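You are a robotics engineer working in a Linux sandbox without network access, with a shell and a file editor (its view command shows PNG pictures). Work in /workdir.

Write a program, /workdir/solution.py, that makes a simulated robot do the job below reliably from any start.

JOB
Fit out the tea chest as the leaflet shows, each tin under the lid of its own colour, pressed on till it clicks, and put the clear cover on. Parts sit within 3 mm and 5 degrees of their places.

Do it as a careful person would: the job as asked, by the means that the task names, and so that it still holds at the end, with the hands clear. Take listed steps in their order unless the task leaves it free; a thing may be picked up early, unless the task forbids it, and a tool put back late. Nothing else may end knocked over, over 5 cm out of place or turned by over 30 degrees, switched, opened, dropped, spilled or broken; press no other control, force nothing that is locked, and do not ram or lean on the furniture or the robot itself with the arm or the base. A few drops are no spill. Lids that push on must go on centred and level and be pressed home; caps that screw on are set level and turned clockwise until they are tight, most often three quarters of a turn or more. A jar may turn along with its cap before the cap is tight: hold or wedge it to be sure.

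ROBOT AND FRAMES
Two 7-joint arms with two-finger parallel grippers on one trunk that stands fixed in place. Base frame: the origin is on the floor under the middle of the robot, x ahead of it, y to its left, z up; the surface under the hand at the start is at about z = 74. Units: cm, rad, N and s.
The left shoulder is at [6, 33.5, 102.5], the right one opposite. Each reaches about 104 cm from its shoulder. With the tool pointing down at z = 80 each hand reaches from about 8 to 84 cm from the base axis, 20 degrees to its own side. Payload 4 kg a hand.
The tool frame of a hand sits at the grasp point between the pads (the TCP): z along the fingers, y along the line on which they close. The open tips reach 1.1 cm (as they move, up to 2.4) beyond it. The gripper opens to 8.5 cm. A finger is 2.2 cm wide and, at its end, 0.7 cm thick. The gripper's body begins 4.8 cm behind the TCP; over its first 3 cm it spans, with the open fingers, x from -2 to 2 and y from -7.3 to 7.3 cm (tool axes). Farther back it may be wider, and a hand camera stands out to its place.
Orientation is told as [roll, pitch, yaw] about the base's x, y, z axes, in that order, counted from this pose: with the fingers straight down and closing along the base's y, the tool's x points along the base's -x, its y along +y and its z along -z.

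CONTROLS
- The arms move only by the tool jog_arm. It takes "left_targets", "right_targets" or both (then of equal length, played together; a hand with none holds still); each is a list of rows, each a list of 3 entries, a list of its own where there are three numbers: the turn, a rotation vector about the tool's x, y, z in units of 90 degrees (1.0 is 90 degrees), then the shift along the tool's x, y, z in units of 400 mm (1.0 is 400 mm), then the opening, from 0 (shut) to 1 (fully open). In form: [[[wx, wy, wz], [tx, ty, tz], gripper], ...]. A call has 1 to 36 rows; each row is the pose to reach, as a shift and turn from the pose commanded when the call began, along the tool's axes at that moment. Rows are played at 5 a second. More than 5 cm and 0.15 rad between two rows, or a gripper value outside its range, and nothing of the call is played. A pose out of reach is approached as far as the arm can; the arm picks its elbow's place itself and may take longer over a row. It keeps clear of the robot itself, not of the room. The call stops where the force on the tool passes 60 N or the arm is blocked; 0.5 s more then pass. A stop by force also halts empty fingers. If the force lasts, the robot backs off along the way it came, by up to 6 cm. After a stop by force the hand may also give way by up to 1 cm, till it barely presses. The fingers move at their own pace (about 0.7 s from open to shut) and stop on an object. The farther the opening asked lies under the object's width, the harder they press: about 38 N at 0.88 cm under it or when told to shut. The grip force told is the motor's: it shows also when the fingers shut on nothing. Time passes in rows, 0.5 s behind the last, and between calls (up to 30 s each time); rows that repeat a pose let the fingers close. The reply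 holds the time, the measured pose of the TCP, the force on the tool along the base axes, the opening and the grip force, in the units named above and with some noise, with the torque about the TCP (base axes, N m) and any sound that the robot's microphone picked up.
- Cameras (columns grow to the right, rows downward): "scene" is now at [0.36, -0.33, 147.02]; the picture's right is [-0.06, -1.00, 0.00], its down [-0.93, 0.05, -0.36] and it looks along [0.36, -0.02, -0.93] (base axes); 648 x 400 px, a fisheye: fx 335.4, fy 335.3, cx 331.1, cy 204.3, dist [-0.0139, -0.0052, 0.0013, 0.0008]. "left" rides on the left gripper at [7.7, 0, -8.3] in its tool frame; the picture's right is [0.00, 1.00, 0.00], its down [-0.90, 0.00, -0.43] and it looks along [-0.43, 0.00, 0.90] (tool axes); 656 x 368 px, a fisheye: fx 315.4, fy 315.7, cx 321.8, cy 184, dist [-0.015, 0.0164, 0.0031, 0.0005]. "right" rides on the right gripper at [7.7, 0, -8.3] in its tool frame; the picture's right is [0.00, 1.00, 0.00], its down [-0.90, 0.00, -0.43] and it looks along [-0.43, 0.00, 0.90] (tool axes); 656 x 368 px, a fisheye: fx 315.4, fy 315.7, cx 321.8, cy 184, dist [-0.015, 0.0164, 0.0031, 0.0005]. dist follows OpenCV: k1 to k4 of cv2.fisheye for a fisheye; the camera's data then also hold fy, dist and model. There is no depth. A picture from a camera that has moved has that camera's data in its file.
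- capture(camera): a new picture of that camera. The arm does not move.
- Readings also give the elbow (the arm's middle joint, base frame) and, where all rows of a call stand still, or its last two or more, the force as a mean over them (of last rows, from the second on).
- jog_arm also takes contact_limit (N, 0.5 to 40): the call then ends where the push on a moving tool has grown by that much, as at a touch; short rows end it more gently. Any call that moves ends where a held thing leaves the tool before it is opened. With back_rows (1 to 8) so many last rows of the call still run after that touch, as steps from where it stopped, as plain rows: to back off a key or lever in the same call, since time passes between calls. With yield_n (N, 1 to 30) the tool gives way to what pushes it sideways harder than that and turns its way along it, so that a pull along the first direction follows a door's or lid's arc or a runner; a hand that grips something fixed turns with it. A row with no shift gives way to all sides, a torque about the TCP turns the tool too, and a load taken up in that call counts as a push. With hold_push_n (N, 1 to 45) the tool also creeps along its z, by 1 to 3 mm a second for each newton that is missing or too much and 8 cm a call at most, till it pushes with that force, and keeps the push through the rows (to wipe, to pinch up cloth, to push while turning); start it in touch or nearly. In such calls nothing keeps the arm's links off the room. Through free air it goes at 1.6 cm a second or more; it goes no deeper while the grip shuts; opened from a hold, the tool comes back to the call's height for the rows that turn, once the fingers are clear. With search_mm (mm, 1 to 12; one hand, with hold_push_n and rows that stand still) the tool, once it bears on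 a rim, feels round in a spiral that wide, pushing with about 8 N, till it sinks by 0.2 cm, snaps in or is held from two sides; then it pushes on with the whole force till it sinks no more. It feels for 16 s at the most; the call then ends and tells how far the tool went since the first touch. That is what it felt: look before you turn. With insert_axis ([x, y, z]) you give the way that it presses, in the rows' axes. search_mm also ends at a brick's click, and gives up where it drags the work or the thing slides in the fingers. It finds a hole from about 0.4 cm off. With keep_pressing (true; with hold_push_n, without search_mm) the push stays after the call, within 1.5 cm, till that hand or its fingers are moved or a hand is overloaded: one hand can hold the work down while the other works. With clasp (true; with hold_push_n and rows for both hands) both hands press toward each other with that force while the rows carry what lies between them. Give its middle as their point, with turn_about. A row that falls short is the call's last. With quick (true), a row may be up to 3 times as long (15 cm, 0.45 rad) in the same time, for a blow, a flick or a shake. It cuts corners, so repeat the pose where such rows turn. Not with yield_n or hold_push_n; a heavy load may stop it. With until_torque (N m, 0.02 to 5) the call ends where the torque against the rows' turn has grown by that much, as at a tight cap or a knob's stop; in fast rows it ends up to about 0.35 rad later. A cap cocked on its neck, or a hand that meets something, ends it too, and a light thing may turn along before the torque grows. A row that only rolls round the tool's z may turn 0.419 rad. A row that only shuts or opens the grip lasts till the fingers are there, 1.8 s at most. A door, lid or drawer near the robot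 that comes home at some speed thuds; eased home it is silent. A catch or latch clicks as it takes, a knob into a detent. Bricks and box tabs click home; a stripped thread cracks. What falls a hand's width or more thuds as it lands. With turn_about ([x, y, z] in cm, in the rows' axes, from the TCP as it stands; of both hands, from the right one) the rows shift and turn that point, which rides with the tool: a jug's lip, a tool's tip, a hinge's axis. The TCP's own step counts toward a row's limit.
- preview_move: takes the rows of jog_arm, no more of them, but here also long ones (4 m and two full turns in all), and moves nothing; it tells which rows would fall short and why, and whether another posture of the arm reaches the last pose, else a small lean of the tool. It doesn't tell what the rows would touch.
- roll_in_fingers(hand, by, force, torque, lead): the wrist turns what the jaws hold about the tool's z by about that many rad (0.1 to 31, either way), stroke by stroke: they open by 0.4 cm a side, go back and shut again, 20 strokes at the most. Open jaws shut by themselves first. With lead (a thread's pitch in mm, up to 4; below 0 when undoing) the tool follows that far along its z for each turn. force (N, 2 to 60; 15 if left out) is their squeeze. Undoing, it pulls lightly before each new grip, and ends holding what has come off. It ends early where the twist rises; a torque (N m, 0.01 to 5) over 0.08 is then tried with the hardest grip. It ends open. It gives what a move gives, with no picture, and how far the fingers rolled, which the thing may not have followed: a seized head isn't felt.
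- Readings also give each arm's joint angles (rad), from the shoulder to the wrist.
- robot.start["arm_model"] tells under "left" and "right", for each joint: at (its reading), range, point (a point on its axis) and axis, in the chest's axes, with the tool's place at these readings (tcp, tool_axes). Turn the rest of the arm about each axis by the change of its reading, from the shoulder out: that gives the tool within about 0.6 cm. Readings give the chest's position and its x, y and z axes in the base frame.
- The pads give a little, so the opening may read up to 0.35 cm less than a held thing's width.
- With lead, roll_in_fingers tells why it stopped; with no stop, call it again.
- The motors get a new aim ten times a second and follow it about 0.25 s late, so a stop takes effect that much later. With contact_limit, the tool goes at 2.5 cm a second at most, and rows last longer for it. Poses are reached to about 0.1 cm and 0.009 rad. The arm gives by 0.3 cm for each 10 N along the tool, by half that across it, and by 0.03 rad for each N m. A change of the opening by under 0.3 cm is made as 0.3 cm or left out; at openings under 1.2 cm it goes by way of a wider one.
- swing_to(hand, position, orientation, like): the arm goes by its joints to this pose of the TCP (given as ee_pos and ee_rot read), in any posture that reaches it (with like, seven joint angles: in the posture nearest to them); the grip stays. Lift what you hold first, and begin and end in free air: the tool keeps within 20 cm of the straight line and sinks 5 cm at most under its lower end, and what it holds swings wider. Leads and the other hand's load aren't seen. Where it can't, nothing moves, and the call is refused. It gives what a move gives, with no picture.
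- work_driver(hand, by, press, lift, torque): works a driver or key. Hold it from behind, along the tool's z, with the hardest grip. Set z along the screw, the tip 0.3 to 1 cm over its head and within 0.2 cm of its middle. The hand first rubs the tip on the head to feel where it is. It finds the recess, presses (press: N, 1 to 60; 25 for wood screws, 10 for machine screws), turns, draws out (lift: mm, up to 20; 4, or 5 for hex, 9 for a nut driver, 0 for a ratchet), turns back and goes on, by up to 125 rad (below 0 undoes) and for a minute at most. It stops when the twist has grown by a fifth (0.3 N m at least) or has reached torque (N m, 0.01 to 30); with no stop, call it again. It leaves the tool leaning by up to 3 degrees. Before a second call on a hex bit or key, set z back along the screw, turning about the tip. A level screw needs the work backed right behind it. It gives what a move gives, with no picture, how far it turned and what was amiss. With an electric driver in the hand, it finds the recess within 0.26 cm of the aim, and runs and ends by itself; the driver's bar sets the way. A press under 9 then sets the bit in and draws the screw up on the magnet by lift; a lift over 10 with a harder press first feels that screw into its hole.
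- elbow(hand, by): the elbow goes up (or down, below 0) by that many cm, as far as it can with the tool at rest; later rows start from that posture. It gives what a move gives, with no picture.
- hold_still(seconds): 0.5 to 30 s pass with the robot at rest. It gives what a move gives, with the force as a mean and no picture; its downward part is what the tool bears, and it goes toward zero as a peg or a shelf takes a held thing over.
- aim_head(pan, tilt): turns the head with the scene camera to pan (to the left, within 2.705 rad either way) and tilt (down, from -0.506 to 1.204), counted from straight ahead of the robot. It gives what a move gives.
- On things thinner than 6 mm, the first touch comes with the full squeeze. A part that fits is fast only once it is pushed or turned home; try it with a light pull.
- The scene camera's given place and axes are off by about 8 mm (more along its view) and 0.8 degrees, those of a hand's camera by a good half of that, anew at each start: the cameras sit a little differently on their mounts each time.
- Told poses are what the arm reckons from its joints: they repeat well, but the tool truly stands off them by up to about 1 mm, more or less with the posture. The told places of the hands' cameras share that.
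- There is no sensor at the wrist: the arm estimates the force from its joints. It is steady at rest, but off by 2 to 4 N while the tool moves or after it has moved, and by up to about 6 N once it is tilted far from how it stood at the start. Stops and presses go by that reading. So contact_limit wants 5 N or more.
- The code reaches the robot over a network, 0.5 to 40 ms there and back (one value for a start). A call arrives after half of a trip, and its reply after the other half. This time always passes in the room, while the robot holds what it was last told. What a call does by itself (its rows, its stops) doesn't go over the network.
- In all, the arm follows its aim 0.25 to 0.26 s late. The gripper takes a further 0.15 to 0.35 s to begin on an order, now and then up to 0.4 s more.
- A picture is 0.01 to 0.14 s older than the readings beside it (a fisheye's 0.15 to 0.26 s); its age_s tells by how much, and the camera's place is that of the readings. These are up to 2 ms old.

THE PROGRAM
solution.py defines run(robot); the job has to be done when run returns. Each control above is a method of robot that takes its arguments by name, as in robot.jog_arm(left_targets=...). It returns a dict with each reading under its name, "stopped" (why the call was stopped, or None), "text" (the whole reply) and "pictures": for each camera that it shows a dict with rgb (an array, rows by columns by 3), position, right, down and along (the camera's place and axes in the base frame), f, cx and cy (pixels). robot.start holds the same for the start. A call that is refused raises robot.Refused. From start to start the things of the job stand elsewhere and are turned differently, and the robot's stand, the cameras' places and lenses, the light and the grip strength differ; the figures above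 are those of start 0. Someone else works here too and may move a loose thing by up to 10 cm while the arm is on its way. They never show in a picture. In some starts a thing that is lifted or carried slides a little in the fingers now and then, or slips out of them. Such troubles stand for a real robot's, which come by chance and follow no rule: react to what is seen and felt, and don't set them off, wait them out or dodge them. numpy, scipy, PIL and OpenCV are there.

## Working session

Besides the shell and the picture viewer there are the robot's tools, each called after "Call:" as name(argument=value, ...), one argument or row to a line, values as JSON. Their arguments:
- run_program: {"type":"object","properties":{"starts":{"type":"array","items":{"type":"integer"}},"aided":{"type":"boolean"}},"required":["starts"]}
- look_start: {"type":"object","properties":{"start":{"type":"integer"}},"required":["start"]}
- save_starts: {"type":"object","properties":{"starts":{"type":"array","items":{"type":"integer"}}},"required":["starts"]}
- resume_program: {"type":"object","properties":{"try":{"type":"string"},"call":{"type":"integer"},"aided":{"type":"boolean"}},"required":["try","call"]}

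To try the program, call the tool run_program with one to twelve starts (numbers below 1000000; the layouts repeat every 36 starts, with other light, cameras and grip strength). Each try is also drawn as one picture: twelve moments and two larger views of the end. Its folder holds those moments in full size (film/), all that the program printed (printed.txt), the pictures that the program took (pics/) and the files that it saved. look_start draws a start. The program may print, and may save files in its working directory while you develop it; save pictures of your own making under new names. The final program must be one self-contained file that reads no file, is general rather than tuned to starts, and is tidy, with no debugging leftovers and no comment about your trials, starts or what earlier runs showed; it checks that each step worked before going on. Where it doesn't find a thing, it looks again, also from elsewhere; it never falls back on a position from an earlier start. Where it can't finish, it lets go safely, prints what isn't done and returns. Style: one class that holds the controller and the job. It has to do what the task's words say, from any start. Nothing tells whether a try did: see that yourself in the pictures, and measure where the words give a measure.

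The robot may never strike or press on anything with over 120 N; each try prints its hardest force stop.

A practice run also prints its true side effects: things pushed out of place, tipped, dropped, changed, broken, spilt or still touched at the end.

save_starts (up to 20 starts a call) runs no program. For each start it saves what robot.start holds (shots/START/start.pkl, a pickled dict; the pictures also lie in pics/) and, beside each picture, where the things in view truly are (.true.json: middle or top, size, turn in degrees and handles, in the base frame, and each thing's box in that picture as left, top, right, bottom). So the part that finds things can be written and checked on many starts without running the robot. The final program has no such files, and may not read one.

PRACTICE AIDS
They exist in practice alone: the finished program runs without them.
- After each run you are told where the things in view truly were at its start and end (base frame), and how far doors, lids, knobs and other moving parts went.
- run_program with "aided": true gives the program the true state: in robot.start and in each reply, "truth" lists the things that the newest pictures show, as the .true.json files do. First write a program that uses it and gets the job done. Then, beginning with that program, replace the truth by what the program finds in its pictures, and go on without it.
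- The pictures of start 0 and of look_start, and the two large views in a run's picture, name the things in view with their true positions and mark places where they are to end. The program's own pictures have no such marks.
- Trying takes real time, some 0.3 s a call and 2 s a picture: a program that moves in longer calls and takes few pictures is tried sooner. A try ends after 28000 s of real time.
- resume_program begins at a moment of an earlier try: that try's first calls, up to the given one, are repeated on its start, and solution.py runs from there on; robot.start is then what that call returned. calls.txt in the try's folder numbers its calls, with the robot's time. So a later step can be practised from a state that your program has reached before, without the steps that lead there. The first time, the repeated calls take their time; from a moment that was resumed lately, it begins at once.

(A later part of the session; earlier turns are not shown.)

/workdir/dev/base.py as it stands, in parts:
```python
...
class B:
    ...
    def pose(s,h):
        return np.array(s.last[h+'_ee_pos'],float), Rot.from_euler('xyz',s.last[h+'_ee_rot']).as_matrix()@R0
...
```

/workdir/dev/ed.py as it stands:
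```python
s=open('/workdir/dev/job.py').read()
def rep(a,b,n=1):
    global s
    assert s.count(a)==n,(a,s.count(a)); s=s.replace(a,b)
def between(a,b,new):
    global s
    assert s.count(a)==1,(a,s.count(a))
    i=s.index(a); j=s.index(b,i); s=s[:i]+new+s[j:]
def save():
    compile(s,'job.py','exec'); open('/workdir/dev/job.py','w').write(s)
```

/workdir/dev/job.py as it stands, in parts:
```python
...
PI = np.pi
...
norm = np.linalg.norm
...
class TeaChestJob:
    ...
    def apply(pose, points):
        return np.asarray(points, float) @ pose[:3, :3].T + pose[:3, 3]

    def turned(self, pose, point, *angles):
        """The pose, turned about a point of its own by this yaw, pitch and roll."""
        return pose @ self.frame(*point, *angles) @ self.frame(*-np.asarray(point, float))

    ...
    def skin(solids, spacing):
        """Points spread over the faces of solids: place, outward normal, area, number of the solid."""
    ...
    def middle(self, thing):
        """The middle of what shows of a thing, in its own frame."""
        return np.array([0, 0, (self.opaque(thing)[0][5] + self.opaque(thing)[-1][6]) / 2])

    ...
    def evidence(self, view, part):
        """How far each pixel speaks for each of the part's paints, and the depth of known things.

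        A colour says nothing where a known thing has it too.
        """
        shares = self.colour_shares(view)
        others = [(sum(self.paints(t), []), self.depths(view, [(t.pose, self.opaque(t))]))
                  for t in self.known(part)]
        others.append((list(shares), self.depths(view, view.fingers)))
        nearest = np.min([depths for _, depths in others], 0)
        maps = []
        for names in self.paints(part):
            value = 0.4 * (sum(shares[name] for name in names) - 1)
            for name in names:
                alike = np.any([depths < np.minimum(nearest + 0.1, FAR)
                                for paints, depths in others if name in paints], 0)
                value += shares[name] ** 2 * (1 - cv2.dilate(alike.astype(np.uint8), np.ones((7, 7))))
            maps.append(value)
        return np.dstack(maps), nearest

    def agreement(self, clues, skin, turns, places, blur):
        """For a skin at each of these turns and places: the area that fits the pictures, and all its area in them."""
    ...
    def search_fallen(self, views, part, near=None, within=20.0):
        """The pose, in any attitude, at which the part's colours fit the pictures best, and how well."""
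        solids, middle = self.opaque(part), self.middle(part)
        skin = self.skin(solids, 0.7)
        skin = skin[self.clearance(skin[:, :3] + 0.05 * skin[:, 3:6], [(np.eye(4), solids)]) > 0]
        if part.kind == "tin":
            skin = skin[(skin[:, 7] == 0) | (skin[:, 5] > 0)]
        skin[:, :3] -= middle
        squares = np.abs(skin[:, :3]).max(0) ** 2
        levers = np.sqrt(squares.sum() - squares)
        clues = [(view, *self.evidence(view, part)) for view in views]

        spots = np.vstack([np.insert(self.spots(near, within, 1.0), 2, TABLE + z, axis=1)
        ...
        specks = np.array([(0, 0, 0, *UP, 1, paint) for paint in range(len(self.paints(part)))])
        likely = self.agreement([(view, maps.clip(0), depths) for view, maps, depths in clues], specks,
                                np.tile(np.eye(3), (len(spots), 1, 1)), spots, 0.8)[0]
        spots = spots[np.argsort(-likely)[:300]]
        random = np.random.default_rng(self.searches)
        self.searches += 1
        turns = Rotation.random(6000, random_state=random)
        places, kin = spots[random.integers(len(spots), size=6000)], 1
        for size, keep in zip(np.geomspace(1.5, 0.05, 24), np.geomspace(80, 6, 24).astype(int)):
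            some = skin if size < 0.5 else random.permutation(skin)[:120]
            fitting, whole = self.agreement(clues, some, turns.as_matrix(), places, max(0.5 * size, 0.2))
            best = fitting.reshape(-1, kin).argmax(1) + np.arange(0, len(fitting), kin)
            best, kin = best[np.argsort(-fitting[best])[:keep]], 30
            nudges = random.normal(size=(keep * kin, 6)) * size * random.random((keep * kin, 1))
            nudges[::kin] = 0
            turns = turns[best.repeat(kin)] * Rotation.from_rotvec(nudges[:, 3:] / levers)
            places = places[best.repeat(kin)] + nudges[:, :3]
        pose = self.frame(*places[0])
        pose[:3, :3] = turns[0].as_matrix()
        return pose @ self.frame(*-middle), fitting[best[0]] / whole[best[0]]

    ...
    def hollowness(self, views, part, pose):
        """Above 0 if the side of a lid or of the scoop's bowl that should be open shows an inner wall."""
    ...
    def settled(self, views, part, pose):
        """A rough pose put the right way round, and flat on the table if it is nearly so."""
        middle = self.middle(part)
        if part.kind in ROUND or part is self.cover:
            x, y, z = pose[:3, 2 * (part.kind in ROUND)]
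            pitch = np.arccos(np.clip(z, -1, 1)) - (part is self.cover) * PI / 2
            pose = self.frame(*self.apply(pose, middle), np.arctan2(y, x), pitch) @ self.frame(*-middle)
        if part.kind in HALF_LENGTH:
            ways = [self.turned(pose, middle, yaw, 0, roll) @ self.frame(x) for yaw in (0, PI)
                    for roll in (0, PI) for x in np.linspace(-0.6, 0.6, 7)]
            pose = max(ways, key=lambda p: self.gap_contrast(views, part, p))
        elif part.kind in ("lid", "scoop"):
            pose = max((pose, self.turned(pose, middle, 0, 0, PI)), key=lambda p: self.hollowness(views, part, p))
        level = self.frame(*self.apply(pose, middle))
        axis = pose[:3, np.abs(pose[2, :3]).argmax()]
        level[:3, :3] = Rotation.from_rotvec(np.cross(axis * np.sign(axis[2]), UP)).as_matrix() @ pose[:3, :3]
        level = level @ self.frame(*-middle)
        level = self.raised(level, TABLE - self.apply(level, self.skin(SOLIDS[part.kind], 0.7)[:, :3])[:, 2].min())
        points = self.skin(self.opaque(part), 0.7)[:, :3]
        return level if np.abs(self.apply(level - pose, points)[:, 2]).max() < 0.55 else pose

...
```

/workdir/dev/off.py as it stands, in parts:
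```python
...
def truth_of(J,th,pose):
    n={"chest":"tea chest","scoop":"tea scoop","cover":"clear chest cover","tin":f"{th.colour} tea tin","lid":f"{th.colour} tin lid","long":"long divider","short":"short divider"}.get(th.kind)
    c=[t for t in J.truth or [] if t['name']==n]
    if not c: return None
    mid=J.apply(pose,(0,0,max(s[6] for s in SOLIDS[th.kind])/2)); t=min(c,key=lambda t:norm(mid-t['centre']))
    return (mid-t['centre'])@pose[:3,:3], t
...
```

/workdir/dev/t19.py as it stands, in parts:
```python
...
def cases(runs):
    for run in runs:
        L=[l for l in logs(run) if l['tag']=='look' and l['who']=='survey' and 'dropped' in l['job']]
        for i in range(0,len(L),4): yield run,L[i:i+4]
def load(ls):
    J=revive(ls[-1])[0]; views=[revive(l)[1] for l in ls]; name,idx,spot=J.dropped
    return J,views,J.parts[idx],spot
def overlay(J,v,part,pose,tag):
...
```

View /tmp/a.png

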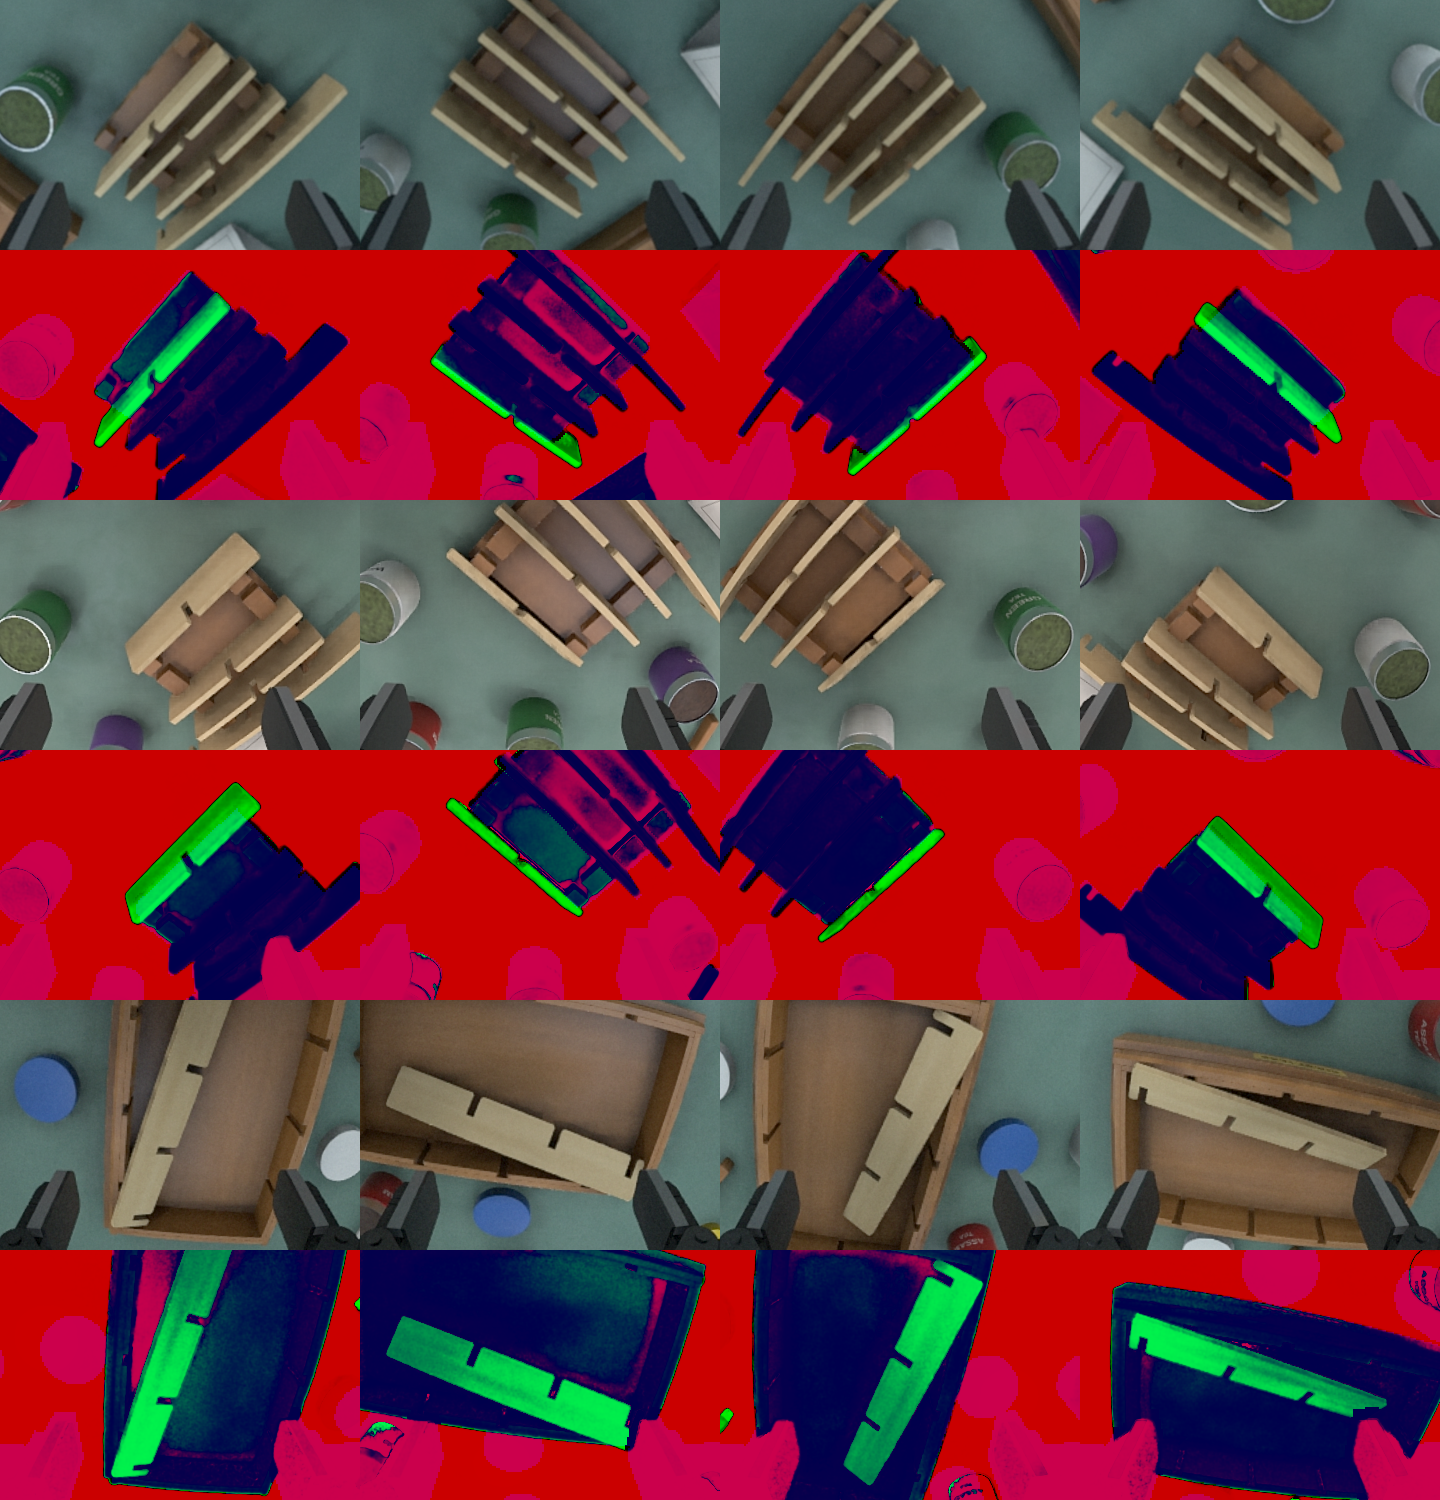

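```bash
cd /workdir/dev && python3 - <<'P'
from ed import *
rep('''            fitting, whole = self.agreement(clues, some, turns.as_matrix(), places, max(0.5 * size, 0.2))
            best = fitting.reshape(-1, kin).argmax(1) + np.arange(0, len(fitting), kin)
            best, kin = best[np.argsort(-fitting[best])[:keep]], 30
''','''            fitting, whole = self.agreement(clues, some, turns.as_matrix(), places, max(0.4 * size, 0.12))
            scores = fitting - 0.2 * whole
            best = scores.reshape(-1, kin).argmax(1) + np.arange(0, len(scores), kin)
            best, kin = best[np.argsort(-scores[best])[:keep]], 30
''')
rep("skin = self.skin(solids, 0.7)\n        skin = skin[self.clear","skin = self.skin(solids, 0.45)\n        skin = skin[self.clear")
rep("some = skin if size < 0.5 else random.permutation(skin)[:120]","some = random.permutation(skin)[:int(120 / min(size, 1))]")
rep("zip(np.geomspace(1.5, 0.05, 24), np.geomspace(80, 6, 24).astype(int))","zip(np.geomspace(1.5, 0.08, 30), np.geomspace(80, 4, 30).astype(int))")
save()
P
cat > t20.py <<'P'
# accuracy of search_fallen, two seeds, in parallel
from t19 import *
from multiprocessing import Pool
def one(c):
    run,ls=c; J,views,part,spot=load(ls); out=f"{run} {ls[-1]['n']} {part.name}"
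    for k in range(2):
        t=time.time(); pose,q=J.search_fallen(views,part,spot); t=time.time()-t
        if q>0.15: pose=J.settled(views,part,pose)
        r=truth_of(J,part,pose)
        out+=f" | q {q:.2f} tilt {np.degrees(np.arccos(np.clip(pose[2,2],-1,1))):.0f}"+(f"/{r[1]['tilt']} {pose[:3,:3]@r[0]}" if r and q>0.15 else '')+f' {t:.0f}s'
    return out
if __name__=='__main__':
    cv2.setNumThreads(1)
    with Pool(2) as p:
        for o in p.imap(one,list(cases(sys.argv[1:]))): print(o)
P
OMP_NUM_THREADS=1 python3 t20.py 015_start3 015_start8 015_start10 016_start0 016_start11
```

```text
015_start3 45 short divider | q 0.45 tilt 4/0 [-0.09 -0.03  0.11] 6s | q 0.44 tilt 4/0 [-0.11 -0.01  0.16] 6s
015_start3 68 long divider | q 0.86 tilt 90/91 [-0.1  -0.2  -0.14] 7s | q 0.86 tilt 90/91 [-0.07 -0.07 -0.09] 7s
015_start3 86 blue tin | q 0.00 tilt 128 6s | q 0.00 tilt 54 6s
015_start8 44 short divider | q 0.88 tilt 90/90 [-0.03  0.13  0.05] 6s | q 0.88 tilt 90/90 [-0.03  0.11  0.05] 6s
015_start8 62 short divider | q 0.89 tilt 90/90 [-0.09 -0.02  0.05] 6s | q 0.89 tilt 90/90 [-0.03  0.06  0.05] 6s
015_start8 88 long divider | q 0.64 tilt 73/61 [-0.05 -0.04 -0.26] 7s | q 0.65 tilt 70/61 [-0.04 -0.05 -0.27] 6s
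015_start8 106 blue tin | q 0.72 tilt 90/90 [ 0.01  0.09 -0.02] 6s | q 0.71 tilt 90/90 [ 0.03  0.1  -0.02] 6s
015_start10 46 short divider | q 0.64 tilt 1/24 [ 0.08 -0.02 -0.  ] 6s | q 0.66 tilt 1/24 [0.04 0.   0.  ] 6s
015_start10 64 short divider | q 0.87 tilt 90/90 [-0.02 -0.07  0.05] 6s | q 0.87 tilt 90/90 [ 0.02 -0.05  0.05] 6s
015_start10 82 long divider | q 0.74 tilt 96/98 [ 0.    0.02 -0.15] 6s | q 0.74 tilt 95/98 [-0.    0.02 -0.14] 6s
015_start10 100 red tin | q 0.84 tilt 180/180 [ 0.03 -0.02  0.  ] 6s | q 0.84 tilt 180/180 [ 0.05 -0.02  0.  ] 6s
016_start0 46 white tin | q 0.46 tilt 0/0 [ 0.02 -0.04  0.  ] 6s | q 0.46 tilt 0/0 [ 0.01 -0.01  0.  ] 6s
016_start0 64 purple tin | q 0.83 tilt 90/90 [ 0.02  0.08 -0.04] 6s | q 0.83 tilt 90/90 [-0.    0.08 -0.03] 6s
016_start0 84 yellow lid | q 0.00 tilt 61 5s | q 0.00 tilt 75 5s
016_start0 144 purple lid | q 0.88 tilt 180 5s | q 0.87 tilt 180 5s
016_start0 163 scoop | q 0.44 tilt 86/90 [-0.02 -0.21  0.03] 5s | q 0.44 tilt 89/90 [-0.01 -0.24  0.01] 5s
016_start11 49 white tin | q 0.46 tilt 0/0 [ 0.02 -0.02  0.  ] 6s | q 0.46 tilt 0/0 [ 0.   -0.03  0.  ] 6s
016_start11 67 purple tin | q 0.81 tilt 88/90 [-0.1  -0.07 -0.09] 6s | q 0.81 tilt 87/90 [-0.12 -0.1  -0.1 ] 6s
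016_start11 92 red lid | q 0.55 tilt 90/180 [ 0.58 -0.82  2.15] 5s | q 0.55 tilt 90/180 [ 0.58 -0.92  2.15] 5s
016_start11 110 white lid | q 0.22 tilt 133 5s | q 0.21 tilt 134 5s
016_start11 128 purple lid | q 0.93 tilt 167 5s | q 0.93 tilt 168 5s
016_start11 146 scoop | q 0.37 tilt 14/177 [-0.14  0.1   0.41] 6s | q 0.37 tilt 15/177 [-0.12  0.07  0.35] 5s
```

```bash
cd /workdir/dev && python3 - <<'P'
from ed import *
rep('''            value = 0.4 * (sum(shares[name] for name in names) - 1)
            for name in names:''','''            telling = 0
            for name in names:''')
rep('''                value += shares[name] ** 2 * (1 - cv2.dilate(alike.astype(np.uint8), np.ones((7, 7))))
            maps.append(value)''','''                telling += shares[name] * (1 - cv2.dilate(alike.astype(np.uint8), np.ones((7, 7))))
            maps.append(telling ** 2 - 0.4 * (1 - sum(shares[name] for name in names)))''')
rep("return level if np.abs(self.apply(level - pose, points)[:, 2]).max() < 0.55 else pose","return level if norm(self.apply(level - pose, points), axis=1).max() < 0.55 else pose")
save()
P
cat > /tmp/v.py <<'P'
import sys; sys.path.insert(0,'/workdir/dev')
from t19 import *
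ims=[]
for run,ls in cases(['016_start0','016_start11']):
    if ls[-1]['n'] not in (163,146,144,128): continue
    J,views,part,spot=load(ls)
    pose,q=J.search_fallen(views,part,spot); print(part.name,q,np.degrees(np.arccos(pose[2,2])))
    for p in (pose,J.turned(pose,J.middle(part),0,0,PI)): print('  ',np.degrees(np.arccos(p[2,2])).round(),[round(J.hollowness([v],part,p),2) for v in views])
    ims.append(np.hstack([overlay(J,v,part,pose,'') for v in views]))
cv2.imwrite('/tmp/a.png',np.vstack(ims))
P
python3 /tmp/v.py
```

```text
purple lid 0.8770289345091334 3.1894154599192217
   3.0 [0.0, 0.0, 0.0, 0.0]
   177.0 [0.25, 0.25, 0.25, 0.25]
scoop 0.4673192079925671 88.17276845072566
   88.0 [0.25, 0.0, 0.0, 0.0]
   92.0 [0.0, 0.0, np.float64(-0.03), 0.0]
purple lid 0.9273192049351093 167.12353166538037
   167.0 [0.25, 0.25, 0.25, 0.25]
   13.0 [0.0, 0.0, 0.0, 0.0]
scoop 0.38347234254389767 12.71970818671015
   13.0 [0.25, 0.25, 0.25, 0.25]
   167.0 [0.0, 0.0, 0.0, 0.0]
```

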